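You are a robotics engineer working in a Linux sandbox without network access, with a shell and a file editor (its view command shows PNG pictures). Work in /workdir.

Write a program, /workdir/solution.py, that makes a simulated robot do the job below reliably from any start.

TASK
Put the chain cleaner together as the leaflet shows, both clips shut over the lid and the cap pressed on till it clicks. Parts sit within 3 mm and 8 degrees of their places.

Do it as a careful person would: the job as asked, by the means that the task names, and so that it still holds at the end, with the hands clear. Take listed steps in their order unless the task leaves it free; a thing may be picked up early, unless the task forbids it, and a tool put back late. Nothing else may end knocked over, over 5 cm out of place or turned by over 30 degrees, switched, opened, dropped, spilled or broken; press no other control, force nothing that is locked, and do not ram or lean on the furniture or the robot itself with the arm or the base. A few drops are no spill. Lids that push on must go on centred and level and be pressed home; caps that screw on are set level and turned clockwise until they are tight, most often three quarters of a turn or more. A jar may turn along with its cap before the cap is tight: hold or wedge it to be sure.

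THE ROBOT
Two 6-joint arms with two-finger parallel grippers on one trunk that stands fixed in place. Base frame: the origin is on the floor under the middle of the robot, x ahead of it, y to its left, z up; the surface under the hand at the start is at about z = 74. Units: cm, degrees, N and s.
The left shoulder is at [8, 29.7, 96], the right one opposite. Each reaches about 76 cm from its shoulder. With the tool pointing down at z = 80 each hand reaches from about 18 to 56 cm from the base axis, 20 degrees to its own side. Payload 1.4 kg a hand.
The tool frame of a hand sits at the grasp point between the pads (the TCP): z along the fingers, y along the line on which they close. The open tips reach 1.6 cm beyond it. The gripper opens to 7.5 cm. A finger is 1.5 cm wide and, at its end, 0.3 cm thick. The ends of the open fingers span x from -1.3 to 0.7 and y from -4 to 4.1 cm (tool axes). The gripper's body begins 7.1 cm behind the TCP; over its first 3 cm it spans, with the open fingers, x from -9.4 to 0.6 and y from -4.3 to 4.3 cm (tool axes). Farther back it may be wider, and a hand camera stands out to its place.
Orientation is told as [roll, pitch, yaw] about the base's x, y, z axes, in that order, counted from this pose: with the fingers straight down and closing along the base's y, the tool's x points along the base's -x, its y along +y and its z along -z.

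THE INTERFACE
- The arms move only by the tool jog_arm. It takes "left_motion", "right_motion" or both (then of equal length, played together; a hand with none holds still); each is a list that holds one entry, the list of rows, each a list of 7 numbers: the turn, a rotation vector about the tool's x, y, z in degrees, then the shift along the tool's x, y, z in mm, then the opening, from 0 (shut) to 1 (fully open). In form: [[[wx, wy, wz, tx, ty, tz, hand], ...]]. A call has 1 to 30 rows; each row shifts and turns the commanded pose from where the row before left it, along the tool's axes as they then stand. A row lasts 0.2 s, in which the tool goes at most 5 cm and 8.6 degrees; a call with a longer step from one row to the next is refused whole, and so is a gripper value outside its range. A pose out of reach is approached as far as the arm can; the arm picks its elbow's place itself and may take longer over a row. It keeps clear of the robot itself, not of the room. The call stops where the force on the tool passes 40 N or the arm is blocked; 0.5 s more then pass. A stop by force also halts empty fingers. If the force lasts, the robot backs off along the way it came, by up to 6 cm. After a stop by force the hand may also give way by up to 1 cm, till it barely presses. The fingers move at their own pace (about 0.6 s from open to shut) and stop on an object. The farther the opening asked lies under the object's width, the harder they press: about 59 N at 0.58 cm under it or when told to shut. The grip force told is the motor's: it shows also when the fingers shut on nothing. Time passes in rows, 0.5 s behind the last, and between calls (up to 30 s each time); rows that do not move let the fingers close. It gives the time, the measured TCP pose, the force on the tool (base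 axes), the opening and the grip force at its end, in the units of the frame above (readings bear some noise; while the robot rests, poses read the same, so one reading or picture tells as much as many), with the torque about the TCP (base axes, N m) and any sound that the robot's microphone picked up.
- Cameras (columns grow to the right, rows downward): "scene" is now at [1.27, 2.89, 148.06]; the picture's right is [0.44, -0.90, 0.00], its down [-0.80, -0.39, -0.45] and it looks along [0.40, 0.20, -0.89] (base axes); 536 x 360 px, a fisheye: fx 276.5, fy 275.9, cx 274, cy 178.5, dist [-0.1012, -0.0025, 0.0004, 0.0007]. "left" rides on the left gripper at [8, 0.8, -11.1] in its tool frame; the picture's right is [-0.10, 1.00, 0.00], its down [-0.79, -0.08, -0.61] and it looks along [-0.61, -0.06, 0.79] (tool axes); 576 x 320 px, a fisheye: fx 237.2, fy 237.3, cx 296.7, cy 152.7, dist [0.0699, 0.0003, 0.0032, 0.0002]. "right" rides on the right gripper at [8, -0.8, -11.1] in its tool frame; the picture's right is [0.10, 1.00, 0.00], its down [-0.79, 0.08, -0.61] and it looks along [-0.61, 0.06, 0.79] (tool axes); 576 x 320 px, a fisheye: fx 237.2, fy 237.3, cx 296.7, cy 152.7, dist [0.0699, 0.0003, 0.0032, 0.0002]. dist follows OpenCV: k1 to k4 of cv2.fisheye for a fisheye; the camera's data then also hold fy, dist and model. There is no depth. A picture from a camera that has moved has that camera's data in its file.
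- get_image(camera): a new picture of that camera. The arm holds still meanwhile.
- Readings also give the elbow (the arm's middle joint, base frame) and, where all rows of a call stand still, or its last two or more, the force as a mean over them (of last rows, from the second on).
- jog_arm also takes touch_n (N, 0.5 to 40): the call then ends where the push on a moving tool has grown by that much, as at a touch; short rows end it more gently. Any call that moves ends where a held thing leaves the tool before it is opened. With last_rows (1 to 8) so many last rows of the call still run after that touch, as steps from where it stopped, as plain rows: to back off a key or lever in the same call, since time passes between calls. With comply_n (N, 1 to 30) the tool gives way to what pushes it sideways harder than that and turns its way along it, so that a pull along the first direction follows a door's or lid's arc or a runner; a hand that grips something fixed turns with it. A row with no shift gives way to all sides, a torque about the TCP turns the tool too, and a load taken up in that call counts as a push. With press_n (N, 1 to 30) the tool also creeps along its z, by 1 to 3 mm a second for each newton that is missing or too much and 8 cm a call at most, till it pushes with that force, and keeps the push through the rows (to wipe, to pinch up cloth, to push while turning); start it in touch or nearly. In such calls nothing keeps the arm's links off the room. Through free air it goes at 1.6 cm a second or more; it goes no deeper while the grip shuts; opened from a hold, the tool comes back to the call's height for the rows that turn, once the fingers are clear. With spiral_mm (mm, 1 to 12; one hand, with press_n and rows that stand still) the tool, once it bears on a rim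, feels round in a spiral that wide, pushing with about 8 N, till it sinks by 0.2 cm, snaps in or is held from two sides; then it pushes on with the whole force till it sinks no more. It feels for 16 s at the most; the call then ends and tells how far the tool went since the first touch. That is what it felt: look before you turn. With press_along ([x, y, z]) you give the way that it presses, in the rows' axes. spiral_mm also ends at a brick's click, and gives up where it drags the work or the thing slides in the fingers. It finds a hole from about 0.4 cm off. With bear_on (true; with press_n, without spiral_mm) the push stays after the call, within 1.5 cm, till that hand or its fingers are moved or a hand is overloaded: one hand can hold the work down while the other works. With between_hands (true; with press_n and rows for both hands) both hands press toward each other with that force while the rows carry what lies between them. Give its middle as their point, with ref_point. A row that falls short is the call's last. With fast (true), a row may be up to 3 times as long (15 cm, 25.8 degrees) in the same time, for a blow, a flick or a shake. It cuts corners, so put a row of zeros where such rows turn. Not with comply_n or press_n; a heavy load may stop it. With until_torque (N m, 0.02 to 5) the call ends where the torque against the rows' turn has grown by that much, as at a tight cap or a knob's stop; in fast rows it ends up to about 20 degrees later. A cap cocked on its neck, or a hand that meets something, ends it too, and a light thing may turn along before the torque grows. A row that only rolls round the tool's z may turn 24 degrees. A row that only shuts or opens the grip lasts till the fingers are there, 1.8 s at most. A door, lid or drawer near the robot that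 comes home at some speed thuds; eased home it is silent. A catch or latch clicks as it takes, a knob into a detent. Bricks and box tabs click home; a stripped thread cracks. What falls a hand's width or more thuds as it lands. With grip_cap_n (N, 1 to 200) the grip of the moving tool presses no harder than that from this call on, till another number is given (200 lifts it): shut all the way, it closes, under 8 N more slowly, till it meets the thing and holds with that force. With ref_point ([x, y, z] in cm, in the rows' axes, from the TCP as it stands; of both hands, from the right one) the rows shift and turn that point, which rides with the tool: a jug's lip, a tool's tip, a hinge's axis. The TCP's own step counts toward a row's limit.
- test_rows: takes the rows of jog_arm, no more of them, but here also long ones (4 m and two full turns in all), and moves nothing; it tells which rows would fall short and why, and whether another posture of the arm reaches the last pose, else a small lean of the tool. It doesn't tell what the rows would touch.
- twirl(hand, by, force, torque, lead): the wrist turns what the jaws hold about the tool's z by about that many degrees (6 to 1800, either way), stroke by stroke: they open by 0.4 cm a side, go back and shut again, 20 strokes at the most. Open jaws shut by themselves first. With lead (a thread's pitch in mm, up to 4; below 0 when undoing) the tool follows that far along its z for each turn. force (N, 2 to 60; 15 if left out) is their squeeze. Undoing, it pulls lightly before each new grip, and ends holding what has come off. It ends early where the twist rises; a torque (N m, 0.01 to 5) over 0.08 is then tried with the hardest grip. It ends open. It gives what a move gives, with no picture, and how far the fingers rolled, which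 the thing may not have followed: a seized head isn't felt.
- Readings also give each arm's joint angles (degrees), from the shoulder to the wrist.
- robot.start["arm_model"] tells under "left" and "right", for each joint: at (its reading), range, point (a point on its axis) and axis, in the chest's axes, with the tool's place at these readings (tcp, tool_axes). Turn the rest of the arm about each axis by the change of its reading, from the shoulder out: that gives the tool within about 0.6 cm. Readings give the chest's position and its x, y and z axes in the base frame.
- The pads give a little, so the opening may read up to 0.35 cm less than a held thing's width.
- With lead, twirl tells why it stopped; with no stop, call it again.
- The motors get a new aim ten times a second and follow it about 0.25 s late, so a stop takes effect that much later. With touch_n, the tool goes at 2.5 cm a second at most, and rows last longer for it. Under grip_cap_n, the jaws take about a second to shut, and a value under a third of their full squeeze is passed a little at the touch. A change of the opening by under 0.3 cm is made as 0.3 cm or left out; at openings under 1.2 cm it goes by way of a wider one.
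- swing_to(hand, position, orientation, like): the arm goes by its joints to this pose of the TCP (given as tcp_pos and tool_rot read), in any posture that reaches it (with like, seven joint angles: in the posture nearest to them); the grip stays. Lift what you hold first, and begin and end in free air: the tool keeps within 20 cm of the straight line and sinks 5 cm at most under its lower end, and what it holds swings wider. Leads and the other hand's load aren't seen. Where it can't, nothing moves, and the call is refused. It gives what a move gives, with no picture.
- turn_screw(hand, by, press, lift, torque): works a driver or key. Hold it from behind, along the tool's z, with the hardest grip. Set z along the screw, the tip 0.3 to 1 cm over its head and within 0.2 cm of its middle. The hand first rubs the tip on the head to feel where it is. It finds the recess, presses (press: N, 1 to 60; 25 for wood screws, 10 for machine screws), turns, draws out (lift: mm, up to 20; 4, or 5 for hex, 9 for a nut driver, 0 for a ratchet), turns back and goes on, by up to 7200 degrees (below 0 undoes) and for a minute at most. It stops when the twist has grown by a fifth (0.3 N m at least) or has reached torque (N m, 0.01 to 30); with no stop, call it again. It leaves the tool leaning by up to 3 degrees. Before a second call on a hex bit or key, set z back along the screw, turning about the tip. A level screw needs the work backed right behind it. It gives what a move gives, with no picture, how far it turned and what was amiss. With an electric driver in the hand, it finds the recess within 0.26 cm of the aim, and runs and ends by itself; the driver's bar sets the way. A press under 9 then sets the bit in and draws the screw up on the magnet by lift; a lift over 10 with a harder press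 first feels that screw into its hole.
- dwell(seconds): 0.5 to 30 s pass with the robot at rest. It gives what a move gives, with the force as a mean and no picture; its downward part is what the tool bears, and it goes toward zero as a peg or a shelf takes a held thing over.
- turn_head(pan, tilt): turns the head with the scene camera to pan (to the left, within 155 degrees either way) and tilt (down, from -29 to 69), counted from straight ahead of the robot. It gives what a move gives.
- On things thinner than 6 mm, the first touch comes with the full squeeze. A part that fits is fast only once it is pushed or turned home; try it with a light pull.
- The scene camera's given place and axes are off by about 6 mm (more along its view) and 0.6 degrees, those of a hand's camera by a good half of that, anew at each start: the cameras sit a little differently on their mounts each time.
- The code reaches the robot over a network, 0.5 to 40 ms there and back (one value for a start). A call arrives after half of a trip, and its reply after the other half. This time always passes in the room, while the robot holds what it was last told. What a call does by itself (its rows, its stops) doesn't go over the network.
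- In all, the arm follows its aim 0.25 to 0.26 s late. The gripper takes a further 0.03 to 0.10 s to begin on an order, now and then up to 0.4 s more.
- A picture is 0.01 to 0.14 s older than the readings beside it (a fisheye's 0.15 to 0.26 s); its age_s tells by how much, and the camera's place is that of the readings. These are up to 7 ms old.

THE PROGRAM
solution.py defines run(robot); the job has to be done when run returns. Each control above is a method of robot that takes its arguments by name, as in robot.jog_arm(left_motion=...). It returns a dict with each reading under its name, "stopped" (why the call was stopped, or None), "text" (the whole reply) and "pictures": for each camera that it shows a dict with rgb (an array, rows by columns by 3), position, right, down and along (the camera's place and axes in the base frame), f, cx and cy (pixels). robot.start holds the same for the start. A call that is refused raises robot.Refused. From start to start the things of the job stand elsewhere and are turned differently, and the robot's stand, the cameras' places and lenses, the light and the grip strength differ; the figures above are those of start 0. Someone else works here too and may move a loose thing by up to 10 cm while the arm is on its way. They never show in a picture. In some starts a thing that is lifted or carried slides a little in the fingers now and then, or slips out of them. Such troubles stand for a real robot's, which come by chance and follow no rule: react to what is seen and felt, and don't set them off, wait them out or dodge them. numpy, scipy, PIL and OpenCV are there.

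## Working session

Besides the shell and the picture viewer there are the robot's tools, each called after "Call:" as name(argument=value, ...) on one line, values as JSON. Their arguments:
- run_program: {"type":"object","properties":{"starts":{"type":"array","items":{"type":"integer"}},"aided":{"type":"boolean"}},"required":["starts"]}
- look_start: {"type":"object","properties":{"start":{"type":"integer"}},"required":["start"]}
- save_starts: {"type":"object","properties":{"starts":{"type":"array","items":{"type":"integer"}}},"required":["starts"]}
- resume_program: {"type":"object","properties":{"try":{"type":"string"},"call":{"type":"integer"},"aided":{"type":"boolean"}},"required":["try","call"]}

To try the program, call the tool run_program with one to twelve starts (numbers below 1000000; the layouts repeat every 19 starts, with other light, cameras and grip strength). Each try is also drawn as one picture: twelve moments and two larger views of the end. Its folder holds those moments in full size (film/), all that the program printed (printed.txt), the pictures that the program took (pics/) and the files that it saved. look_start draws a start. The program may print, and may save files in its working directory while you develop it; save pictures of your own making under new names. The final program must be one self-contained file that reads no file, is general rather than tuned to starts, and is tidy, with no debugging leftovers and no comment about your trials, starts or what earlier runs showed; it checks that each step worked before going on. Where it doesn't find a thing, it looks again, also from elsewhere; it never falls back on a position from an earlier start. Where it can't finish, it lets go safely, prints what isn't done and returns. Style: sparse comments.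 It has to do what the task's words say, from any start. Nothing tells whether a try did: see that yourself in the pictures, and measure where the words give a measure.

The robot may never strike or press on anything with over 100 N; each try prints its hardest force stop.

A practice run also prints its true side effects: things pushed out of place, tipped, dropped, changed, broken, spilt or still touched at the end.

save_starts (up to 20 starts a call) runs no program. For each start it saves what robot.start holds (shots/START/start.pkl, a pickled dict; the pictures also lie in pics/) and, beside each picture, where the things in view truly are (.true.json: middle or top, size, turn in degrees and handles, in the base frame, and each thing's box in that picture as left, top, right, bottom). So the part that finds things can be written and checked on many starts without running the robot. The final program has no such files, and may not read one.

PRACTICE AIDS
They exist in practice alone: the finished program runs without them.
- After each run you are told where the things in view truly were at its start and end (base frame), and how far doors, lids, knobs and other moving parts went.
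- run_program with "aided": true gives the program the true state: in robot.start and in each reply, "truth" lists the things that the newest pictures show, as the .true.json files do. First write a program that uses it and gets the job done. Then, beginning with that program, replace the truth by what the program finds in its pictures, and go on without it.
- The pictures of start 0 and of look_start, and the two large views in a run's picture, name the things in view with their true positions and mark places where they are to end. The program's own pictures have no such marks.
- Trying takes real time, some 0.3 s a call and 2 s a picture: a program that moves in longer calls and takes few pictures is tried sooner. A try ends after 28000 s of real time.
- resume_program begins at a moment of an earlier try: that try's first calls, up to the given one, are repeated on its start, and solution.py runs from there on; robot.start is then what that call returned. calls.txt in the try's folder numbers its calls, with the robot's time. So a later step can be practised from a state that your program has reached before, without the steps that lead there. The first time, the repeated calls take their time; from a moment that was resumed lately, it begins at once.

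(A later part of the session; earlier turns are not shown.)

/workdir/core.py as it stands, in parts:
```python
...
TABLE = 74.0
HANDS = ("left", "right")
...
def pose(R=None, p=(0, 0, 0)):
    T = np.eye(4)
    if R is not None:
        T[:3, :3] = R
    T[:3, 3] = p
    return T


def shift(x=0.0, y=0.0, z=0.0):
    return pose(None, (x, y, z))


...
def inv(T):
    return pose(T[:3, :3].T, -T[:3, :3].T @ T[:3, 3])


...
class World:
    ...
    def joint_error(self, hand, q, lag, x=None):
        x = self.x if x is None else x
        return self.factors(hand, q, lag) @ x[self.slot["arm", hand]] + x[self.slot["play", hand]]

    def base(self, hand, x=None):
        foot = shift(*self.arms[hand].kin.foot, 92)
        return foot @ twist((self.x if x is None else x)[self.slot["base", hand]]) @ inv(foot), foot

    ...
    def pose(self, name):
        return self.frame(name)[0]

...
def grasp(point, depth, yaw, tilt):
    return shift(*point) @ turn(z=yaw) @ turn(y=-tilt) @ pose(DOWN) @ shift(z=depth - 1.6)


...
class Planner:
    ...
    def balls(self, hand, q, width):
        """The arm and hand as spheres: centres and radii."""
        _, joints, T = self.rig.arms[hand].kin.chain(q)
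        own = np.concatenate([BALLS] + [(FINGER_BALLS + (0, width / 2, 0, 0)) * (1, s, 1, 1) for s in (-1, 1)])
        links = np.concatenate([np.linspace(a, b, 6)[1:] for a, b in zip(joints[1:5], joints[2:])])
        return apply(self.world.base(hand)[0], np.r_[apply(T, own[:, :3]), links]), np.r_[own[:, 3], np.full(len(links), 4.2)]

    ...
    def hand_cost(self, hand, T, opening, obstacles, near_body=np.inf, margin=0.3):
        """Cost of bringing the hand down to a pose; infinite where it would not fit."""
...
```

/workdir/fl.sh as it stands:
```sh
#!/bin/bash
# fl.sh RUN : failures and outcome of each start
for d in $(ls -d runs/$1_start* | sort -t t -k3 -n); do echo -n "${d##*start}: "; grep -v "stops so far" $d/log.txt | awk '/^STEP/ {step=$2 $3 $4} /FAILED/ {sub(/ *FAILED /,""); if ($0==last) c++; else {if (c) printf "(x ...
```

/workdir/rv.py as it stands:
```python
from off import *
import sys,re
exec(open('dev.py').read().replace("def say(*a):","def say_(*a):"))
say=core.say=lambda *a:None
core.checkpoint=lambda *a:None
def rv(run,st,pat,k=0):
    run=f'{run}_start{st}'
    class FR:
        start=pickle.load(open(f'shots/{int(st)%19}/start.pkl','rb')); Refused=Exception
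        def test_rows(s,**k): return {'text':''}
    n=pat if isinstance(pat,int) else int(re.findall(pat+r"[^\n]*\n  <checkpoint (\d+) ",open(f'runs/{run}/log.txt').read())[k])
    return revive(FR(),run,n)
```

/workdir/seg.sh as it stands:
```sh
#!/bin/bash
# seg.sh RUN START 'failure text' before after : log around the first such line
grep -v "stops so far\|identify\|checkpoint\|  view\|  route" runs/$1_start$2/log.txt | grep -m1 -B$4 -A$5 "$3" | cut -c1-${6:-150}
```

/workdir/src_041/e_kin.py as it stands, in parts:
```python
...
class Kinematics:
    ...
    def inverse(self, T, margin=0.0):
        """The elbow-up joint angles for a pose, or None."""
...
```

Call:
run_program(starts=[62,64,26,70,71,72,73,74,75,76,77,78], aided=true)

```text
start 62: the program ran to its end; ended at 1239 s after 677 calls; force stops 0; side effects: none; picture: runs/042_start62/film.png
truly, at the start (base frame, cm): blue cleaner tub middle [53.1, 7.5, 76.4], turned 166.0 degrees; round magnet middle [58.9, -11.3, 75.1], turned -148.0 degrees; yellow sponge middle [55.9, -2.5, 76.7], turned 148.0 degrees; brush wheel middle [45.5, -2.9, 75.6], turned -119.0 degrees; paddle wheel middle [39.8, 3.9, 75.6], turned -178.0 degrees; brush wheel middle [39.0, 20.8, 75.6], turned 177.0 degrees; clear cleaner lid middle [31.1, -9.4, 75.8], turned 53.0 degrees; black handle middle [48.8, 22.4, 75.1], turned -30.0 degrees; orange filler cap middle [40.9, 12.6, 74.6], turned -45.0 degrees; sixteen tooth sprocket middle [35.1, -24.4, 77.7], turned -119.0 degrees; twenty-one tooth sprocket middle [23.9, -24.6, 77.7], turned -107.0 degrees; thirteen tooth sprocket middle [44.5, -25.2, 77.7], turned -112.0 degrees; front orange clip middle [52.9, 10.5, 77.6], turned to 80.0 degrees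 (shut 0.0, open 80.0); fifteen tooth sprocket middle [34.1, -34.4, 77.7], turned -83.0 degrees; back orange clip middle [51.0, 2.7, 77.6], turned to 80.0 degrees (shut 0.0, open 80.0); nineteen tooth sprocket middle [23.5, -36.0, 77.7], turned -104.0 degrees
truly, at the end (base frame, cm): blue cleaner tub middle [36.7, 29.2, 76.4], turned 0.0 degrees; round magnet middle [42.2, 27.0, 75.5], turned -158.0 degrees; yellow sponge middle [42.8, 30.3, 77.1], turned 179.0 degrees; brush wheel middle [31.7, 30.4, 78.1], turned 179.0 degrees; paddle wheel middle [35.6, 30.3, 78.1], turned 179.0 degrees; brush wheel middle [39.5, 30.3, 78.1], turned 180.0 degrees; clear cleaner lid middle [36.7, 30.3, 80.0], turned 180.0 degrees; black handle middle [32.4, 23.6, 75.3], turned -1.0 degrees; orange filler cap middle [36.7, 30.3, 81.8], turned -14.0 degrees; seventeen tooth sprocket middle [23.3, -46.2, 77.7], turned -68.0 degrees; nineteen tooth sprocket middle [23.5, -36.0, 77.7], turned -104.0 degrees; blue spacer middle [22.3, -55.7, 77.1], turned -90.0 degrees; fourteen tooth sprocket middle [33.5, -44.6, 77.7], turned -74.0 degrees; blue spacer middle [28.7, -55.7, 77.1], turned -90.0 degrees; fifteen tooth sprocket middle [34.1, -34.4, 77.7], turned -83.0 degrees; back orange clip middle [37.6, 33.0, 78.7], turned to 0.0 degrees (shut 0.0, open 80.0)
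truly, parts that move: front orange clip turns from 0 (shut) to 80 (open) degrees: 80 at the start, -0 to 81.3 on the way, 0 at the end; back orange clip turns from 0 (shut) to 80 (open) degrees: 80 at the start, -0 to 81.1 on the way, 0 at the end

start 64: the program ran to its end; ended at 1167 s after 656 calls; force stops 0; side effects: none; picture: runs/042_start64/film.png
truly, at the start (base frame, cm): blue cleaner tub middle [45.2, 4.7, 76.4], turned 102.0 degrees; round magnet middle [39.9, 15.4, 75.1], turned -165.0 degrees; yellow sponge middle [41.0, -8.0, 76.7], turned 75.0 degrees; brush wheel middle [26.4, 12.1, 75.6], turned -150.0 degrees; paddle wheel middle [37.5, 42.9, 75.6], turned 81.0 degrees; brush wheel middle [34.9, 20.1, 75.6], turned -96.0 degrees; clear cleaner lid middle [59.2, 10.5, 75.8], turned -21.0 degrees; black handle middle [43.4, 26.1, 75.1], turned 96.0 degrees; orange filler cap middle [67.7, 3.4, 74.6], turned -136.0 degrees; back orange clip middle [40.0, 4.5, 77.6], turned to 80.0 degrees (shut 0.0, open 80.0); front orange clip middle [47.8, 6.1, 77.6], turned to 80.0 degrees (shut 0.0, open 80.0); scrap tray middle [25.7, 41.0, 75.1], turned -45.0 degrees; new seal middle [17.1, 44.7, 74.5], turned -45.0 degrees; twenty-one tooth sprocket middle [55.5, -21.7, 77.7], turned -62.0 degrees; leaflet middle [68.3, 32.2, 87.3], turned -37.0 degrees; worn seal middle [22.8, 50.4, 74.5], turned -45.0 degrees
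truly, at the end (base frame, cm): blue cleaner tub middle [34.7, 25.7, 76.4], turned -8.0 degrees; round magnet middle [39.8, 22.7, 75.5], turned 121.0 degrees; yellow sponge middle [40.9, 26.0, 77.1], turned 172.0 degrees; brush wheel middle [29.9, 27.5, 78.1], turned 172.0 degrees; paddle wheel middle [33.7, 26.9, 78.1], turned -8.0 degrees; brush wheel middle [37.6, 26.4, 78.1], turned -8.0 degrees; clear cleaner lid middle [34.8, 26.8, 80.0], turned -8.0 degrees; black handle middle [29.6, 20.8, 75.3], turned -8.0 degrees; orange filler cap middle [34.8, 26.8, 81.8], turned -87.0 degrees; worn seal middle [22.8, 50.4, 74.5], turned -45.0 degrees; scrap tray middle [25.7, 41.0, 75.1], turned -45.0 degrees; back orange clip middle [36.1, 29.3, 78.7], turned to 0.0 degrees (shut 0.0, open 80.0); leaflet middle [29.7, 72.9, 87.3], turned -45.0 degrees; front orange clip middle [35.3, 24.0, 78.7], turned to 0.0 degrees (shut 0.0, open 80.0)
truly, parts that move: back orange clip turns from 0 (shut) to 80 (open) degrees: 80 at the start, -0 to 80.8 on the way, 0 at the end; front orange clip turns from 0 (shut) to 80 (open) degrees: 80 at the start, -0 to 81.2 on the way, 0 at the end

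start 26: the program ran to its end; ended at 2386 s after 1239 calls; force stops 0; side effects: none; picture: runs/042_start26/film.png
truly, at the start (base frame, cm): blue cleaner tub middle [45.2, 4.7, 76.4], turned 102.0 degrees; round magnet middle [39.9, 15.4, 75.1], turned -165.0 degrees; yellow sponge middle [41.0, -8.0, 76.7], turned 75.0 degrees; brush wheel middle [26.4, 12.1, 75.6], turned -150.0 degrees; paddle wheel middle [37.5, 42.9, 75.6], turned 81.0 degrees; brush wheel middle [34.9, 20.1, 75.6], turned -96.0 degrees; clear cleaner lid middle [59.2, 10.5, 75.8], turned -21.0 degrees; black handle middle [43.4, 26.1, 75.1], turned 96.0 degrees; orange filler cap middle [67.7, 3.4, 74.6], turned -136.0 degrees; back orange clip middle [40.0, 4.5, 77.6], turned to 80.0 degrees (shut 0.0, open 80.0); scrap tray middle [25.7, 41.0, 75.1], turned -45.0 degrees; front orange clip middle [47.8, 6.1, 77.6], turned to 80.0 degrees (shut 0.0, open 80.0); new seal middle [17.1, 44.7, 74.5], turned -45.0 degrees; worn seal middle [22.8, 50.4, 74.5], turned -45.0 degrees; twenty-one tooth sprocket middle [55.5, -21.7, 77.7], turned -62.0 degrees; leaflet middle [68.3, 32.2, 87.3], turned -37.0 degrees
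truly, at the end (base frame, cm): blue cleaner tub middle [36.7, 24.7, 76.4], turned -10.0 degrees; round magnet middle [41.7, 21.6, 75.5], turned 118.0 degrees; yellow sponge middle [42.9, 24.7, 77.1], turned -10.0 degrees; brush wheel middle [32.0, 26.8, 78.1], turned 170.0 degrees; paddle wheel middle [35.8, 26.1, 78.1], turned 170.0 degrees; brush wheel middle [39.6, 25.4, 78.1], turned -10.0 degrees; clear cleaner lid middle [36.9, 25.8, 80.0], turned -10.0 degrees; black handle middle [31.5, 20.0, 75.3], turned -10.0 degrees; orange filler cap middle [36.9, 25.8, 81.8], turned -85.0 degrees; worn seal middle [22.8, 50.4, 74.5], turned -45.0 degrees; scrap tray middle [25.7, 41.0, 75.1], turned -45.0 degrees; back orange clip middle [38.2, 28.4, 78.7], turned to 0.0 degrees (shut 0.0, open 80.0); leaflet middle [31.0, 73.4, 87.3], turned -42.0 degrees; front orange clip middle [37.3, 23.0, 78.7], turned to 0.0 degrees (shut 0.0, open 80.0)
truly, parts that move: back orange clip turns from 0 (shut) to 80 (open) degrees: 80 at the start, -0 to 81 on the way, 0 at the end; front orange clip turns from 0 (shut) to 80 (open) degrees: 80 at the start, -0 to 81.6 on the way, 0 at the end

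start 70: the program ran to its end; ended at 1097 s after 569 calls; force stops 0; side effects: none; picture: runs/042_start70/film.png
truly, at the start (base frame, cm): blue cleaner tub middle [44.1, 18.9, 76.4], turned 97.0 degrees; round magnet middle [62.0, 5.6, 75.1], turned -118.0 degrees; yellow sponge middle [46.1, -9.6, 76.7], turned 161.0 degrees; brush wheel middle [62.5, 38.3, 75.6], turned 162.0 degrees; paddle wheel middle [62.2, 21.3, 75.6], turned 86.0 degrees; brush wheel middle [45.8, -0.6, 75.6], turned -149.0 degrees; clear cleaner lid middle [55.1, -2.8, 75.8], turned 97.0 degrees; black handle middle [52.7, 28.0, 75.1], turned -4.0 degrees; orange filler cap middle [39.7, -1.0, 74.6], turned -141.0 degrees; seventeen tooth sprocket middle [28.3, -41.2, 77.7], turned -68.0 degrees; blue spacer middle [27.3, -50.7, 77.1], turned -90.0 degrees; fourteen tooth sprocket middle [38.5, -39.6, 77.7], turned -74.0 degrees; blue spacer middle [33.7, -50.7, 77.1], turned -90.0 degrees; nineteen tooth sprocket middle [28.5, -31.0, 77.7], turned -104.0 degrees; blue spacer middle [40.1, -50.7, 77.1], turned -90.0 degrees; fifteen tooth sprocket middle [39.1, -29.4, 77.7], turned -83.0 degrees
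truly, at the end (base frame, cm): blue cleaner tub middle [36.4, 17.8, 76.4], turned -21.0 degrees; round magnet middle [40.7, 13.8, 75.5], turned 135.0 degrees; yellow sponge middle [42.4, 16.7, 77.1], turned 159.0 degrees; brush wheel middle [39.4, 17.8, 78.1], turned 159.0 degrees; paddle wheel middle [35.8, 19.2, 78.1], turned -21.0 degrees; brush wheel middle [32.1, 20.6, 78.1], turned 159.0 degrees; clear cleaner lid middle [36.8, 18.8, 80.1], turned 159.0 degrees; black handle middle [30.4, 14.1, 75.3], turned -21.0 degrees; orange filler cap middle [36.8, 18.8, 81.8], turned -120.0 degrees; seventeen tooth sprocket middle [28.3, -41.2, 77.7], turned -68.0 degrees; blue spacer middle [27.3, -50.7, 77.1], turned -90.0 degrees; blue spacer middle [33.7, -50.7, 77.1], turned -90.0 degrees; nineteen tooth sprocket middle [28.5, -31.0, 77.7], turned -104.0 degrees; fourteen tooth sprocket middle [38.5, -39.6, 77.7], turned -74.0 degrees; blue spacer middle [40.1, -50.7, 77.1], turned -90.0 degrees; spacer board middle [33.7, -57.0, 75.7], turned -90.0 degrees
truly, parts that move: back orange clip turns from 0 (shut) to 80 (open) degrees: 80 at the start, -0 to 80.8 on the way, 0 at the end; front orange clip turns from 0 (shut) to 80 (open) degrees: 80 at the start, -0 to 80.9 on the way, 0 at the end

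start 71: the program ran to its end; ended at 1141 s after 654 calls; force stops 0; side effects: none; picture: runs/042_start71/film.png
truly, at the start (base frame, cm): blue cleaner tub middle [44.7, 26.8, 76.4], turned -178.0 degrees; round magnet middle [48.1, 13.3, 75.1], turned 70.0 degrees; yellow sponge middle [30.2, 20.7, 76.7], turned 32.0 degrees; brush wheel middle [35.1, 37.1, 75.6], turned 31.0 degrees; paddle wheel middle [52.4, 38.8, 75.6], turned 22.0 degrees; brush wheel middle [32.8, 49.8, 75.6], turned -43.0 degrees; clear cleaner lid middle [59.0, 8.3, 75.8], turned 72.0 degrees; black handle middle [55.1, 47.5, 75.1], turned -35.0 degrees; orange filler cap middle [45.0, 38.5, 74.6], turned -167.0 degrees; twenty-one tooth sprocket middle [23.9, -4.6, 77.7], turned -107.0 degrees; sixteen tooth sprocket middle [35.1, -4.4, 77.7], turned -119.0 degrees; thirteen tooth sprocket middle [44.5, -5.2, 77.7], turned -112.0 degrees; fifteen tooth sprocket middle [34.1, -14.4, 77.7], turned -83.0 degrees; nineteen tooth sprocket middle [23.5, -16.0, 77.7], turned -104.0 degrees; back orange clip middle [44.0, 21.7, 77.6], turned to 80.0 degrees (shut 0.0, open 80.0); sprocket board middle [33.7, -15.0, 76.0], turned -90.0 degrees
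truly, at the end (base frame, cm): blue cleaner tub middle [41.3, 25.0, 76.4], turned -9.0 degrees; round magnet middle [46.4, 22.0, 75.5], turned -56.0 degrees; yellow sponge middle [47.4, 25.1, 77.1], turned -9.0 degrees; brush wheel middle [44.2, 25.6, 78.1], turned -9.0 degrees; paddle wheel middle [40.3, 26.2, 78.1], turned -9.0 degrees; brush wheel middle [36.5, 26.8, 78.1], turned -9.0 degrees; clear cleaner lid middle [41.4, 26.1, 80.0], turned 171.0 degrees; black handle middle [36.2, 20.1, 75.3], turned -9.0 degrees; orange filler cap middle [41.4, 26.1, 81.8], turned 170.0 degrees; blue spacer middle [22.3, -35.7, 77.1], turned -90.0 degrees; blue spacer middle [28.7, -35.7, 77.1], turned -90.0 degrees; spacer board middle [28.7, -42.0, 75.7], turned -90.0 degrees; blue spacer middle [35.1, -35.7, 77.1], turned -90.0 degrees; seventeen tooth sprocket middle [23.3, -26.2, 77.7], turned -68.0 degrees; fourteen tooth sprocket middle [33.5, -24.6, 77.7], turned -74.0 degrees; back orange clip middle [42.7, 28.6, 78.7], turned to 0.0 degrees (shut 0.0, open 80.0)
truly, parts that move: back orange clip turns from 0 (shut) to 80 (open) degrees: 80 at the start, -0 to 81.1 on the way, 0 at the end; front orange clip turns from 0 (shut) to 80 (open) degrees: 80 at the start, -0 to 81.2 on the way, 0 at the end

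start 72: the program ran to its end; ended at 1167 s after 682 calls; force stops 0; side effects: none; picture: runs/042_start72/film.png
truly, at the start (base frame, cm): blue cleaner tub middle [51.5, 7.7, 76.4], turned -18.0 degrees; round magnet middle [47.2, -9.9, 75.1], turned 123.0 degrees; yellow sponge middle [69.1, 13.1, 76.7], turned -115.0 degrees; brush wheel middle [69.6, 21.9, 75.6], turned 151.0 degrees; paddle wheel middle [49.6, -3.4, 75.6], turned -68.0 degrees; brush wheel middle [57.0, 27.7, 75.6], turned -49.0 degrees; clear cleaner lid middle [67.9, -9.3, 75.8], turned -78.0 degrees; black handle middle [43.2, 32.3, 75.1], turned 11.0 degrees; orange filler cap middle [65.2, 7.6, 74.6], turned 138.0 degrees; seventeen tooth sprocket middle [33.3, -46.2, 77.7], turned -68.0 degrees; nineteen tooth sprocket middle [33.5, -36.0, 77.7], turned -104.0 degrees; blue spacer middle [32.3, -55.7, 77.1], turned -90.0 degrees; fourteen tooth sprocket middle [43.5, -44.6, 77.7], turned -74.0 degrees; blue spacer middle [38.7, -55.7, 77.1], turned -90.0 degrees; fifteen tooth sprocket middle [44.1, -34.4, 77.7], turned -83.0 degrees; twenty-one tooth sprocket middle [33.9, -24.6, 77.7], turned -107.0 degrees
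truly, at the end (base frame, cm): blue cleaner tub middle [35.9, 17.8, 76.4], turned -21.0 degrees; brush wheel middle [31.7, 20.7, 78.1], turned 159.0 degrees; paddle wheel middle [35.3, 19.2, 78.1], turned -21.0 degrees; clear cleaner lid middle [36.3, 18.8, 80.1], turned -21.0 degrees; black handle middle [30.0, 14.1, 75.3], turned -21.0 degrees; orange filler cap middle [70.8, 0.6, 74.6], turned 133.0 degrees; seventeen tooth sprocket middle [33.3, -46.2, 77.7], turned -68.0 degrees; nineteen tooth sprocket middle [33.5, -36.0, 77.7], turned -104.0 degrees; blue spacer middle [32.3, -55.7, 77.1], turned -90.0 degrees; blue spacer middle [38.7, -55.7, 77.1], turned -90.0 degrees; fourteen tooth sprocket middle [43.5, -44.6, 77.7], turned -74.0 degrees; twenty-one tooth sprocket middle [33.9, -24.6, 77.7], turned -107.0 degrees; fifteen tooth sprocket middle [44.1, -34.4, 77.7], turned -83.0 degrees; spacer board middle [38.7, -62.0, 75.7], turned -90.0 degrees; blue spacer middle [45.1, -55.7, 77.1], turned -90.0 degrees; sprocket board middle [43.7, -35.0, 76.0], turned -90.0 degrees
truly, parts that move: front orange clip turns from 0 (shut) to 80 (open) degrees: 80 at the start, -0 to 80.8 on the way, 0 at the end; back orange clip turns from 0 (shut) to 80 (open) degrees: 80 at the start, 0 to 80.7 on the way, -0 at the end

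start 73: the program ran to its end; ended at 1130 s after 670 calls; force stops 0; side effects: none; picture: runs/042_start73/film.png
truly, at the start (base frame, cm): blue cleaner tub middle [42.1, 6.2, 76.4], turned -102.0 degrees; round magnet middle [32.7, 23.8, 75.1], turned -80.0 degrees; yellow sponge middle [57.6, -8.2, 76.7], turned 118.0 degrees; brush wheel middle [45.6, 24.0, 75.6], turned -51.0 degrees; paddle wheel middle [57.8, 25.4, 75.6], turned -37.0 degrees; brush wheel middle [55.8, 4.0, 75.6], turned -48.0 degrees; clear cleaner lid middle [71.1, 8.8, 75.8], turned 129.0 degrees; black handle middle [36.9, 32.6, 75.1], turned 1.0 degrees; orange filler cap middle [50.4, 17.1, 74.6], turned 80.0 degrees; front orange clip middle [39.1, 5.9, 77.6], turned to 80.0 degrees (shut 0.0, open 80.0); back orange clip middle [46.9, 4.3, 77.6], turned to 80.0 degrees (shut 0.0, open 80.0); scrap tray middle [25.7, 41.0, 75.1], turned -45.0 degrees; new seal middle [17.1, 44.7, 74.5], turned -45.0 degrees; twenty-one tooth sprocket middle [55.5, -21.7, 77.7], turned -62.0 degrees; worn seal middle [22.8, 50.3, 74.5], turned -45.0 degrees; sixteen tooth sprocket middle [63.3, -13.6, 77.7], turned -74.0 degrees
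truly, at the end (base frame, cm): blue cleaner tub middle [36.4, 10.2, 76.4], turned -33.0 degrees; round magnet middle [39.9, 5.4, 75.5], turned 172.0 degrees; yellow sponge middle [42.1, 7.8, 77.1], turned 147.0 degrees; brush wheel middle [39.3, 9.6, 78.1], turned -33.0 degrees; paddle wheel middle [36.0, 11.7, 78.1], turned -33.0 degrees; brush wheel middle [32.8, 13.8, 78.1], turned -33.0 degrees; clear cleaner lid middle [37.0, 11.1, 80.0], turned 147.0 degrees; black handle middle [29.8, 7.8, 75.3], turned -33.0 degrees; orange filler cap middle [37.0, 11.1, 81.8], turned 64.0 degrees; scrap tray middle [25.7, 41.0, 75.1], turned -45.0 degrees; worn seal middle [22.8, 50.3, 74.5], turned -45.0 degrees; leaflet middle [29.7, 72.9, 87.3], turned -45.0 degrees; back orange clip middle [39.2, 12.9, 78.7], turned to 0.0 degrees (shut 0.0, open 80.0)
truly, parts that move: front orange clip turns from 0 (shut) to 80 (open) degrees: 80 at the start, -0 to 81 on the way, 0 at the end; back orange clip turns from 0 (shut) to 80 (open) degrees: 80 at the start, -0 to 80.9 on the way, 0 at the end

start 74: the program ran to its end; ended at 975 s after 546 calls; force stops 0; side effects: none; picture: runs/042_start74/film.png
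truly, at the start (base frame, cm): blue cleaner tub middle [41.2, 14.0, 76.4], turned 7.0 degrees; round magnet middle [49.7, 2.4, 75.1], turned 75.0 degrees; yellow sponge middle [56.7, -11.2, 76.7], turned 18.0 degrees; brush wheel middle [40.9, 25.7, 75.6], turned 146.0 degrees; paddle wheel middle [52.0, 22.2, 75.6], turned -4.0 degrees; brush wheel middle [48.5, 36.3, 75.6], turned -94.0 degrees; clear cleaner lid middle [33.2, 1.4, 75.8], turned 12.0 degrees; black handle middle [27.3, 34.5, 75.1], turned 19.0 degrees; orange filler cap middle [57.8, 16.2, 74.6], turned -121.0 degrees; twenty-one tooth sprocket middle [23.9, -14.6, 77.7], turned -107.0 degrees; sixteen tooth sprocket middle [35.1, -14.4, 77.7], turned -119.0 degrees; back orange clip middle [41.5, 19.2, 77.6], turned to 80.0 degrees (shut 0.0, open 80.0); thirteen tooth sprocket middle [44.5, -15.2, 77.7], turned -112.0 degrees; fifteen tooth sprocket middle [34.1, -24.4, 77.7], turned -83.0 degrees; front orange clip middle [42.4, 11.3, 77.6], turned to 80.0 degrees (shut 0.0, open 80.0); nineteen tooth sprocket middle [23.5, -26.0, 77.7], turned -104.0 degrees
truly, at the end (base frame, cm): blue cleaner tub middle [37.6, 15.0, 76.4], turned -25.0 degrees; round magnet middle [41.6, 10.7, 75.5], turned -97.0 degrees; yellow sponge middle [43.6, 13.5, 77.1], turned -25.0 degrees; brush wheel middle [33.6, 18.2, 78.1], turned 155.0 degrees; paddle wheel middle [37.1, 16.5, 78.1], turned -25.0 degrees; brush wheel middle [40.6, 14.8, 78.1], turned 155.0 degrees; clear cleaner lid middle [38.1, 16.0, 80.0], turned -25.0 degrees; black handle middle [31.4, 11.7, 75.3], turned -25.0 degrees; orange filler cap middle [38.1, 16.0, 81.8], turned -115.0 degrees; blue spacer middle [22.3, -45.7, 77.1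], turned -90.0 degrees; seventeen tooth sprocket middle [23.3, -36.2, 77.7], turned -68.0 degrees; blue spacer middle [28.7, -45.7, 77.1], turned -90.0 degrees; blue spacer middle [35.1, -45.7, 77.1], turned -90.0 degrees; fourteen tooth sprocket middle [33.5, -34.6, 77.7], turned -74.0 degrees; spacer board middle [28.7, -52.0, 75.7], turned -90.0 degrees; nineteen tooth sprocket middle [23.5, -26.0, 77.7], turned -104.0 degrees
truly, parts that move: back orange clip turns from 0 (shut) to 80 (open) degrees: 80 at the start, -0 to 80.6 on the way, 0 at the end; front orange clip turns from 0 (shut) to 80 (open) degrees: 80 at the start, -0 to 80.7 on the way, 0 at the end

start 75: the program ran to its end; ended at 1053 s after 556 calls; force stops 0; side effects: none; picture: runs/042_start75/film.png
truly, at the start (base frame, cm): blue cleaner tub middle [43.2, 18.5, 76.4], turned -160.0 degrees; round magnet middle [48.6, 4.7, 75.1], turned -113.0 degrees; yellow sponge middle [65.0, 24.4, 76.7], turned 115.0 degrees; brush wheel middle [61.0, 43.0, 75.6], turned 20.0 degrees; paddle wheel middle [59.2, 26.8, 75.6], turned 13.0 degrees; brush wheel middle [36.4, 43.0, 75.6], turned -60.0 degrees; clear cleaner lid middle [60.3, 1.8, 75.8], turned -72.0 degrees; black handle middle [51.0, 31.9, 75.1], turned -64.0 degrees; orange filler cap middle [55.2, 19.7, 74.6], turned -163.0 degrees; twenty-one tooth sprocket middle [28.9, -9.6, 77.7], turned -107.0 degrees; sixteen tooth sprocket middle [40.1, -9.4, 77.7], turned -119.0 degrees; front orange clip middle [41.4, 20.9, 77.6], turned to 80.0 degrees (shut 0.0, open 80.0); nineteen tooth sprocket middle [28.5, -21.0, 77.7], turned -104.0 degrees; fifteen tooth sprocket middle [39.1, -19.4, 77.7],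 turned -83.0 degrees; sprocket board middle [38.7, -20.0, 76.0], turned -90.0 degrees; back orange clip middle [44.1, 13.4, 77.6], turned to 80.0 degrees (shut 0.0, open 80.0)
truly, at the end (base frame, cm): blue cleaner tub middle [34.1, 17.8, 76.4], turned -22.0 degrees; round magnet middle [38.5, 13.7, 75.5], turned 70.0 degrees; yellow sponge middle [40.3, 16.5, 77.1], turned -22.0 degrees; brush wheel middle [29.9, 20.6, 78.1], turned -22.0 degrees; paddle wheel middle [33.5, 19.2, 78.1], turned -22.0 degrees; brush wheel middle [37.1, 17.8, 78.1], turned -22.0 degrees; clear cleaner lid middle [34.6, 18.8, 80.0], turned -22.0 degrees; black handle middle [28.2, 14.2, 75.3], turned -22.0 degrees; orange filler cap middle [34.6, 18.8, 81.8], turned 104.0 degrees; blue spacer middle [27.3, -40.7, 77.1], turned -90.0 degrees; blue spacer middle [33.7, -40.7, 77.1], turned -90.0 degrees; seventeen tooth sprocket middle [28.3, -31.2, 77.7], turned -68.0 degrees; spacer board middle [33.7, -47.0, 75.7], turned -90.0 degrees; blue spacer middle [40.1, -40.7, 77.1], turned -90.0 degrees; fourteen tooth sprocket middle [38.5, -29.6, 77.7], turned -74.0 degrees; nineteen tooth sprocket middle [28.5, -21.0, 77.7], turned -104.0 degrees
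truly, parts that move: front orange clip turns from 0 (shut) to 80 (open) degrees: 80 at the start, -0 to 81.1 on the way, 0 at the end; back orange clip turns from 0 (shut) to 80 (open) degrees: 80 at the start, -0 to 80.9 on the way, 0 at the end

start 76: the program ran to its end; ended at 1036 s after 567 calls; force stops 0; side effects: none; picture: runs/042_start76/film.png
truly, at the start (base frame, cm): blue cleaner tub middle [35.6, 14.5, 76.4], turned 1.0 degrees; round magnet middle [36.9, -6.6, 75.1], turned 162.0 degrees; yellow sponge middle [43.8, 22.3, 76.7], turned 58.0 degrees; brush wheel middle [55.5, 6.9, 75.6], turned 132.0 degrees; paddle wheel middle [41.3, 5.8, 75.6], turned -117.0 degrees; brush wheel middle [50.1, 13.8, 75.6], turned -174.0 degrees; clear cleaner lid middle [47.4, -9.5, 75.8], turned -118.0 degrees; black handle middle [34.4, 28.0, 75.1], turned 6.0 degrees; orange filler cap middle [35.3, 8.2, 74.6], turned -102.0 degrees; back orange clip middle [36.4, 19.6, 77.6], turned to 80.0 degrees (shut 0.0, open 80.0); front orange clip middle [36.5, 11.6, 77.6], turned to 80.0 degrees (shut 0.0, open 80.0); twenty-one tooth sprocket middle [23.9, -24.6, 77.7], turned -107.0 degrees; sixteen tooth sprocket middle [35.1, -24.4, 77.7], turned -119.0 degrees; thirteen tooth sprocket middle [44.5, -25.2, 77.7], turned -112.0 degrees; scrap tray middle [47.2, 40.8, 75.1], turned -90.0 degrees; fifteen tooth sprocket middle [34.1, -34.4, 77.7], turned -83.0 degrees
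truly, at the end (base frame, cm): blue cleaner tub middle [35.0, 18.7, 76.4], turned -21.0 degrees; round magnet middle [39.4, 14.8, 75.5], turned 22.0 degrees; yellow sponge middle [41.2, 17.6, 77.1], turned -21.0 degrees; brush wheel middle [38.1, 18.7, 78.1], turned 160.0 degrees; paddle wheel middle [34.4, 20.1, 78.1], turned -21.0 degrees; brush wheel middle [30.8, 21.5, 78.1], turned 159.0 degrees; clear cleaner lid middle [35.4, 19.8, 80.0], turned 159.0 degrees; black handle middle [29.2, 15.0, 75.3], turned -21.0 degrees; orange filler cap middle [35.4, 19.8, 81.8], turned -93.0 degrees; seventeen tooth sprocket middle [23.3, -46.2, 77.7], turned -68.0 degrees; nineteen tooth sprocket middle [23.5, -36.0, 77.7], turned -104.0 degrees; blue spacer middle [22.3, -55.7, 77.1], turned -90.0 degrees; fourteen tooth sprocket middle [33.5, -44.6, 77.7], turned -74.0 degrees; blue spacer middle [28.7, -55.7, 77.1], turned -90.0 degrees; fifteen tooth sprocket middle [34.1, -34.4, 77.7], turned -83.0 degrees; blue spacer middle [35.1, -55.7, 77.1], turned -90.0 degrees
truly, parts that move: back orange clip turns from 0 (shut) to 80 (open) degrees: 80 at the start, -0 to 80.7 on the way, 0 at the end; front orange clip turns from 0 (shut) to 80 (open) degrees: 80 at the start, -0 to 80.8 on the way, 0 at the end

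start 77: the program ran to its end; ended at 1185 s after 706 calls; force stops 0; side effects: none; picture: runs/042_start77/film.png
truly, at the start (base frame, cm): blue cleaner tub middle [41.3, 4.5, 76.4], turned -72.0 degrees; round magnet middle [47.4, 11.3, 75.1], turned -45.0 degrees; yellow sponge middle [76.6, 20.2, 76.7], turned 49.0 degrees; brush wheel middle [38.8, 41.4, 75.6], turned 32.0 degrees; paddle wheel middle [47.9, 18.5, 75.6], turned 114.0 degrees; brush wheel middle [40.5, 27.7, 75.6], turned -17.0 degrees; clear cleaner lid middle [60.0, 9.4, 75.8], turned -47.0 degrees; black handle middle [22.6, 27.0, 75.1], turned 180.0 degrees; orange filler cap middle [46.8, -8.4, 74.6], turned -160.0 degrees; front orange clip middle [38.8, 2.8, 77.6], turned to 80.0 degrees (shut 0.0, open 80.0); back orange clip middle [46.4, 5.3, 77.6], turned to 80.0 degrees (shut 0.0, open 80.0); scrap tray middle [25.7, 41.0, 75.1], turned -45.0 degrees; new seal middle [17.1, 44.7, 74.5], turned -45.0 degrees; leaflet middle [61.1, 41.4, 87.3], turned -42.0 degrees; worn seal middle [22.8, 50.4, 74.5], turned -45.0 degrees; twenty-one tooth sprocket middle [55.5, -21.7, 77.7], turned -62.0 degrees
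truly, at the end (base frame, cm): blue cleaner tub middle [34.6, 18.2, 76.4], turned -22.0 degrees; round magnet middle [38.9, 14.1, 75.5], turned 158.0 degrees; yellow sponge middle [40.6, 16.9, 77.1], turned -22.0 degrees; brush wheel middle [37.6, 18.1, 78.1], turned -22.0 degrees; paddle wheel middle [34.0, 19.6, 78.1], turned 158.0 degrees; brush wheel middle [30.4, 21.1, 78.1], turned -22.0 degrees; clear cleaner lid middle [35.0, 19.2, 80.0], turned -22.0 degrees; black handle middle [28.6, 14.6, 75.3], turned -22.0 degrees; orange filler cap middle [35.0, 19.2, 81.8], turned -106.0 degrees; scrap tray middle [25.7, 41.0, 75.1], turned -45.0 degrees; worn seal middle [22.8, 50.4, 74.5], turned -45.0 degrees; leaflet middle [29.7, 72.9, 87.3], turned -45.0 degrees; back orange clip middle [36.8, 21.4, 78.7], turned to 0.0 degrees (shut 0.0, open 80.0); front orange clip middle [34.8, 16.4, 78.7], turned to 0.0 degrees (shut 0.0, open 80.0)
truly, parts that move: front orange clip turns from 0 (shut) to 80 (open) degrees: 80 at the start, -0 to 80.8 on the way, 0 at the end; back orange clip turns from 0 (shut) to 80 (open) degrees: 80 at the start, -0 to 80.7 on the way, 0 at the end

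start 78: the program ran to its end; ended at 1235 s after 710 calls; force stops 0; side effects: none; picture: runs/042_start78/film.png
truly, at the start (base frame, cm): blue cleaner tub middle [47.9, 12.6, 76.4], turned -102.0 degrees; round magnet middle [46.9, -7.2, 75.1], turned -11.0 degrees; yellow sponge middle [51.0, -11.8, 76.7], turned 169.0 degrees; brush wheel middle [46.9, 25.2, 75.6], turned -42.0 degrees; paddle wheel middle [64.5, 31.4, 75.6], turned 179.0 degrees; brush wheel middle [58.2, 14.2, 75.6], turned 90.0 degrees; clear cleaner lid middle [57.3, -7.0, 75.8], turned -89.0 degrees; black handle middle [60.3, 5.3, 75.1], turned 98.0 degrees; orange filler cap middle [63.6, 0.4, 74.6], turned -71.0 degrees; seventeen tooth sprocket middle [28.3, -41.2, 77.7], turned -68.0 degrees; blue spacer middle [27.3, -50.7, 77.1], turned -90.0 degrees; blue spacer middle [33.7, -50.7, 77.1], turned -90.0 degrees; fourteen tooth sprocket middle [38.5, -39.6, 77.7], turned -74.0 degrees; nineteen tooth sprocket middle [28.5, -31.0, 77.7], turned -104.0 degrees; front orange clip middle [44.9, 12.4, 77.6], turned to 80.0 degrees (shut 0.0, open 80.0); blue spacer middle [40.1, -50.7, 77.1], turned -90.0 degrees
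truly, at the end (base frame, cm): blue cleaner tub middle [33.6, 17.8, 76.4], turned -22.0 degrees; round magnet middle [37.9, 13.8, 75.5], turned -153.0 degrees; yellow sponge middle [39.6, 16.6, 77.1], turned -22.0 degrees; brush wheel middle [29.4, 20.7, 78.1], turned -22.0 degrees; paddle wheel middle [33.0, 19.2, 78.1], turned 158.0 degrees; brush wheel middle [36.6, 17.8, 78.1], turned -22.0 degrees; clear cleaner lid middle [34.0, 18.8, 80.0], turned -22.0 degrees; black handle middle [27.5, 14.2, 75.3], turned -22.0 degrees; orange filler cap middle [34.0, 18.8, 81.8], turned -27.0 degrees; seventeen tooth sprocket middle [28.3, -41.2, 77.7], turned -68.0 degrees; blue spacer middle [27.3, -50.7, 77.1], turned -90.0 degrees; nineteen tooth sprocket middle [28.5, -31.0, 77.7], turned -104.0 degrees; blue spacer middle [33.7, -50.7, 77.1], turned -90.0 degrees; fourteen tooth sprocket middle [38.5, -39.6, 77.7], turned -74.0 degrees; blue spacer middle [40.1, -50.7, 77.1], turned -90.0 degrees; spacer board middle [33.7, -57.0, 75.7], turned -90.0 degrees
truly, parts that move: front orange clip turns from 0 (shut) to 80 (open) degrees: 80 at the start, -0 to 80.8 on the way, 0 at the end; back orange clip turns from 0 (shut) to 80 (open) degrees: 80 at the start, 0 to 80.7 on the way, 0 at the end
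```

```bash
cd /workdir; ./fl.sh 042; grep -c leant runs/042_start*/log.txt | grep -v :0; grep -h "pitch" runs/042_start{64,26}/log.txt
```

```text
26: ; paddle was not found(x6) ; paddle is not where it was(x2) ; tub is not where it was | ALL DONE | cpu 458 wall 2616 calls 1239
62:  | ALL DONE | cpu 216 wall 1712 calls 677
64:  | ALL DONE | cpu 223 wall 1645 calls 656
70:  | ALL DONE | cpu 232 wall 1591 calls 569
71:  | ALL DONE | cpu 212 wall 1652 calls 654
72: ; cap has moved; cap is out of reach(x8) | NOT DONE ['cap'] cap is out of reach | cpu 214 wall 1533 calls 602
73:  | ALL DONE | cpu 226 wall 1617 calls 670
74:  | ALL DONE | cpu 193 wall 1439 calls 546
75:  | ALL DONE | cpu 211 wall 1567 calls 556
76:  | ALL DONE | cpu 208 wall 1571 calls 567
77: ; lid is not in fingers | ALL DONE | cpu 232 wall 1645 calls 706
78: ; left arm stopped: stopped in row 9 (left hand): held thing left tool; commanded pose is now measured one | ALL DONE | cpu 238 wall 1695 calls 702
    pitch {0: 0.5, 0.2: 0.3, 0.4: 0.09999999999999998, 0.6: -0.09999999999999998}
    pitch {0: 0.5, 0.2: 0.3, 0.4: 0.09999999999999998, 0.6: -0.09999999999999998}
    pitch {0: np.float64(-0.37126530560333215), 0.2: np.float64(-1.342566786481119), 0.4: np.float64(0.09890591671035753), 0.6: -0.09999999999999998}
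    pitch {0: 0.5, 0.2: 0.3, 0.4: 0.09999999999999998, 0.6: -0.09999999999999998}
```

```bash
cd /workdir && export OMP_NUM_THREADS=1 OPENBLAS_NUM_THREADS=1; ./seg.sh 042 72 'cap has moved' 8 16; cat src/e_kin.py; cat > t66.py <<'E'
from rv import *
np.set_printoptions(precision=1,suppress=True,linewidth=200)
job=rv('042',72,r"STEP fit \('cap",1); w=job.world; P=job.planner
at=w.pose('cap'); print(at[:3,3])
for hand in HANDS:
    d=at[:2,3]-job.rig.arms[hand].kin.foot; az=np.degrees(np.arctan2(d[1],d[0])); print(hand,np.linalg.norm(d),job.rig.arms[hand].kin.low,job.rig.arms[hand].kin.high)
    for tilt in (48,56,60,64,68,72,76,80):
        T=shift(*at[:3,3])@grasp((0,0,.75),.45,az,tilt)
        kin=job.rig.arms[hand].kin
        q=kin.inverse(inv(w.base(hand)[0])@T,-12)
        if q is None: print(tilt,None); continue
        c,r=P.balls(hand,q,3.8)
        print(tilt,q,q-w.joint_error(hand,q,np.zeros(6)),'low',(c[:,2]-TABLE-r)[[0,1,2,3,-1]],P.hand_cost(hand,T,3.8,[]))
E
python3 t66.py
```

```text
      [503] l lid 0.95 tub 0.82 rel.err [-0.3  0.1  0.6] -0.9 true [-0.  -0.2 -1. ] y1 t0
      [507] l tub 0.59 lid 0.94 err [-8.1  5.8 -0.1] 1.5
   [509] jog_arm None heard: click
    CLIP -1 15 6.56 12.4 heard: click
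      [512] l lid 0.76 tub 0.70 rel.err [-0.3  0.1 -0.4] 0.1 true [ 0.2 -0.2 -0. ] y0 t0
STEP fit ('cap',) 0
  move cap left 0.8 [44.  28.5] -30
      [514] l cap 0.00 err [-59.4  78.6   0.5] 0.0
  FAILED the cap has moved
STEP fit ('cap',) 1
    LOST cap
  FAILED the cap is out of reach
STEP fit ('cap',) 2
      [522] l
    LOST cap
  FAILED the cap is out of reach
STEP fit ('cap',) 3
      [535] l
    LOST cap
  FAILED the cap is out of reach
STEP fit ('cap',) 4
      [548] l
    LOST cap
  FAILED the cap is out of reach
STEP fit ('cap',) 5


# ---------------------------------------------------------------- arms

JOINTS = [0, 1, 3, 4, 5, 6]


class Kinematics:
    def __init__(self, start, hand):
        model = start["arm_model"][hand]
        chest = np.array(start["chest position"])
        self.at = np.array(model["at"])[JOINTS]
        self.low, self.high = np.array(model["range"], float)[JOINTS].T
        self.points = np.array(model["point"])[JOINTS] + chest
        self.axes = unit(np.array(model["axis"])[JOINTS])
        self.tool = pose(Rotation.from_matrix(np.array(model["tool_axes"]).T).as_matrix(), model["tcp"] + chest)
        self.square = np.array([0, 0, 90, 0, 90, 0.0])
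        axes, points, tool = self.chain(self.square)
        wrist = np.array([points[4, 0], points[0, 1], points[5, 2]])
        self.foot, self.shoulder = points[0, :2], points[1, ::2] - (points[0, 0], 0)
        self.links = np.diff(np.r_[points[1:4], [wrist]][:, ::2], axis=0) @ (1, -1j)
        self.wrist, self.level = apply(inv(tool), wrist), tool[:3, :3]
        self.signs = np.sign(axes.sum(1))

    def chain(self, q):
        T, axes, points = np.eye(4), [], []
        for a, p, angle in zip(self.axes, self.points, np.radians(q - self.at)):
            axes.append(T[:3, :3] @ a)
            points.append(apply(T, p))
            R = rot(a * angle)
            T = T @ pose(R, p - R @ p)
        return np.array(axes), np.array(points), T @ self.tool

    def forward(self, q):
        return self.chain(q)[2]

    def jacobian(self, q, about=None):
        """Motion of a point (the TCP if none is given) and turn in radians, for each joint's degree."""
        axes, points, T = self.chain(q)
        about = T[:3, 3] if about is None else about
        return np.r_[np.cross(axes, about - points).T, axes.T] * np.pi / 180

    def gravity(self, q):
        axes, p, T = self.chain(q)
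        masses = ((1.3, (p[1] + p[2]) / 2), (1.0, (p[2] + p[3]) / 2), (0.45, (p[3] + p[4]) / 2),
                  (0.4, p[5]), (0.8, apply(T, np.array([-3.5, 0, -11]))))
        moment = [sum(m * (c - p[j]) for m, c in masses[max(j - 1, 0):]) for j in range(6)]
        return (np.cross(moment, (0, 0, -0.0981)) * axes).sum(1)

    def inverse(self, T, margin=0.0):
        """The elbow-up joint angles for a pose, or None."""
        wrist = apply(T, self.wrist)
        dx, dy = wrist[:2] - self.foot
        azimuth = np.arctan2(dy, dx)
        R = rot((0, 0, -azimuth)) @ T[:3, :3] @ self.level.T
        pitch, side, roll = np.arctan2(-R[2, 0], R[0, 0]), np.arcsin(R[1, 0].clip(-1, 1)), np.arctan2(-R[1, 2], R[1, 1])
        goal = (np.array([np.hypot(dx, dy), wrist[2]]) - self.shoulder) @ (1, -1j) - self.links[2] * np.exp(1j * pitch)
        (a, b), d = np.abs(self.links[:2]), abs(goal)
        if not abs(a - b) + 1 < d < (a + b) * np.cos(np.radians(4 + margin)):
            return None
        upper = a * np.exp(1j * (np.angle(goal) - np.arccos((a * a + d * d - b * b) / (2 * a * d))))
        lean, fore = np.angle(upper / self.links[0]), np.angle((goal - upper) / self.links[1])
        q = self.square + self.signs * wrap(np.degrees([azimuth, lean, fore - lean, pitch - fore, side, roll]))
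        return q if ((q > self.low + margin) & (q < self.high - margin)).all() else None

    def read(self, reply, hand):
        """Joint angles, sharpened with the finer reading of the tool's place."""
        q = np.array(reply[hand + "_joint angles"])[JOINTS]
        R = Rotation.from_euler("xyz", reply[hand + "_tool_rot"], degrees=True).as_matrix() @ DOWN
        T = self.forward(q)
        weight = np.repeat([1 / 0.006, 1 / np.radians(0.03)], 3)
        J = self.jacobian(q) * weight[:, None]
        miss = np.r_[reply[hand + "_tcp_pos"] - T[:3, 3], rotvec(R @ T[:3, :3].T)] * weight
        return q + np.linalg.solve(J.T @ J + np.eye(6) / 0.03 ** 2, J.T @ miss)Traceback (most recent call last):
  File "/workdir/t66.py", line 4, in <module>
    at=w.pose('cap'); print(at[:3,3])
  File "/workdir/core.py", line 547, in pose
    return self.frame(name)[0]
           ~~~~~~~~~~^^^^^^
  File "/workdir/core.py", line 531, in frame
    raise Moved(f"the {name} is not where it was")
core.Moved: the cap is not where it was
```

```bash
cd /workdir && grep -v "stops so far\|checkpoint\|  view\|  route" runs/042_start26/log.txt | grep -n "paddle\|STEP\|FAILED" | cut -c1-130 | awk '!/rel.err/' | head -90
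```

```text
3:STEP prepare () 0
21:      identify paddle [40.4 -8. ] 23 0.44 0.79 
32:      identify paddle [45.9 41.9] 112 0.52 0.83 
33:      identify paddle [45.7 41.9] 13 0.49 0.85 
34:      identify paddle [45.8 41.9] 68 0.46 0.8 
36:      identify paddle [46.1 42. ] 58 0.62 0.88 
37:      identify paddle [46.1 42. ] 112 0.61 1.08 
41:      identify paddle [45.5 43. ] 170 0.51 1.05 
42:      identify paddle [45.5 43.7] 42 0.45 0.8 
49:      identify paddle [17.7 44. ] 7 0.69 0.72 
50:      identify paddle [17.8 44.1] 63 0.67 0.73 
51:STEP fit ('magnet',) 0
84:      identify paddle [45.3 42.2] -10 0.5 0.83 
85:      identify paddle [45.5 42.1] 138 0.5 1.13 
132:STEP fit ('sponge',) 0
179:STEP fit ('brush 1',) 0
204:STEP fit ('paddle',) 0
207:      identify paddle [45.5 42.4] 105 0.58 1.13 
208:      identify paddle [45.5 42.5] 75 0.55 0.86 
213:      identify paddle [17.8 44.1] 20 0.55 0.7 
217:      identify paddle [45.5 42.4] 105 0.54 1.09 
218:      identify paddle [45.5 42.4] 53 0.53 0.84 
220:  FAILED the paddle was not found
221:STEP fit ('paddle',) 1
223:      identify paddle [45.7 42.4] 108 0.53 1.07 
224:      identify paddle [45.8 42.4] 5 0.48 0.93 
226:      identify paddle [18.4 43.8] 168 0.56 0.56 
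227:      identify paddle [18.2 43.7] 80 0.53 0.67 
228:      identify paddle [45.5 42.6] 110 0.52 1.09 
229:      identify paddle [45.6 42.4] -12 0.5 0.9 
236:      identify paddle [45.  42.6] 162 0.51 0.76 
237:      identify paddle [45.2 42.4] 68 0.5 0.67 
238:      identify paddle [45.2 42.6] 112 0.49 0.89 
242:  FAILED the paddle was not found
243:STEP fit ('paddle',) 2
245:      identify paddle [45.6 42.5] 112 0.57 1.15 
246:      identify paddle [18.3 43.8] -2 0.56 0.75 
247:      identify paddle [45.7 42.6] 168 0.52 0.87 
248:      identify paddle [18.2 43.8] 90 0.51 0.65 
250:      identify paddle [45.7 42.5] 110 0.56 1.08 
253:      identify paddle [45.1 42.5] 62 0.54 0.74 
254:      identify paddle [45.1 42.5] 118 0.54 0.97 
261:  FAILED the paddle was not found
262:STEP fit ('paddle',) 3
264:      identify paddle [18.9 43.8] 118 0.61 0.54 
265:      identify paddle [18.9 43.8] 7 0.59 0.56 
266:      identify paddle [45.2 42.6] -5 0.45 0.73 
267:      identify paddle [45.1 43. ] 135 0.44 0.55 
269:      identify paddle [45.7 42.5] 105 0.43 0.91 
272:      identify paddle [45.3 42.8] -10 0.5 0.92 
273:      identify paddle [45.2 43.4] 45 0.44 0.91 
275:      identify paddle [45.1 42.4] 70 0.59 0.83 
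276:      identify paddle [44.9 42.7] 158 0.57 0.61 
282:  FAILED the paddle was not found
283:STEP fit ('paddle',) 4
285:      identify paddle [45.6 42.6] 108 0.5 0.97 
286:      identify paddle [45.9 42.7] 65 0.46 0.61 
288:      identify paddle [45.4 42.5] 108 0.62 1.0 
289:      identify paddle [45.4 42.5] 60 0.6 0.87 
300:  FAILED the paddle was not found
301:STEP fit ('paddle',) 5
303:      identify paddle [45.6 42.5] 58 0.47 0.82 
304:      identify paddle [45.7 42.4] 105 0.47 0.81 
306:      identify paddle [45.5 42.5] 112 0.52 0.94 
310:      identify paddle [44.8 42.4] 63 0.43 0.63 
311:      identify paddle [44.7 42.4] 150 0.43 0.64 
318:  FAILED the paddle was not found
319:STEP fit ('paddle',) 6
321:      identify paddle [45.4 42.5] 110 0.67 1.19 
322:      identify paddle [45.3 42.6] 45 0.65 0.99 
323:      [781] l paddle 0.53 tub 0.00 err [ 5.  -1.  -0.5] 1.0
324:      [783] l paddle 0.47 err [ 5.1 -1.1 -0.5] 1.0
325:      [785] l paddle 0.00 err [ 18.1 -41.1  -0.5] 1.0
326:    LOST paddle
327:  FAILED the paddle is not where it was
328:STEP fit ('paddle',) 7
330:      identify paddle [44.2 46.7] 140 0.68 0.83 [0.  0.7 0.7]
331:      identify paddle [44.2 46.7] 25 0.67 0.85 [0.  0.7 0.7]
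332:      identify paddle [44.4 46.7] 68 0.66 0.84 
333:      identify paddle [44.4 46.7] 108 0.66 0.98 
334:      identify paddle [44.2 46.7] -15 0.65 0.9 [ 0.  -0.7  0.7]
337:      identify paddle [44.5 46.5] 123 0.53 0.8 [ 0.  -0.7  0.7]
338:      identify paddle [44.5 46.6] 115 0.5 0.95 
339:      identify paddle [44.7 46.5] 118 0.49 0.78 [0.  0.7 0.7]
340:      identify paddle [44.6 46.6] 20 0.49 0.55 [0.  0.7 0.7]
341:      identify paddle [44.7 46.4] 140 0.49 0.61 [ 0.  -0.7  0.7]
342:      identify paddle [44.6 46.6] 45 0.48 0.66 [ 0.  -0.7  0.7]
343:      identify paddle [44.8 46.4] 75 0.47 0.52 
345:      identify paddle [18.7 43.4] 155 0.47 0.68 [0.  0.7 0.7]
346:      identify paddle [18.6 43.5] 35 0.46 0.7 
```

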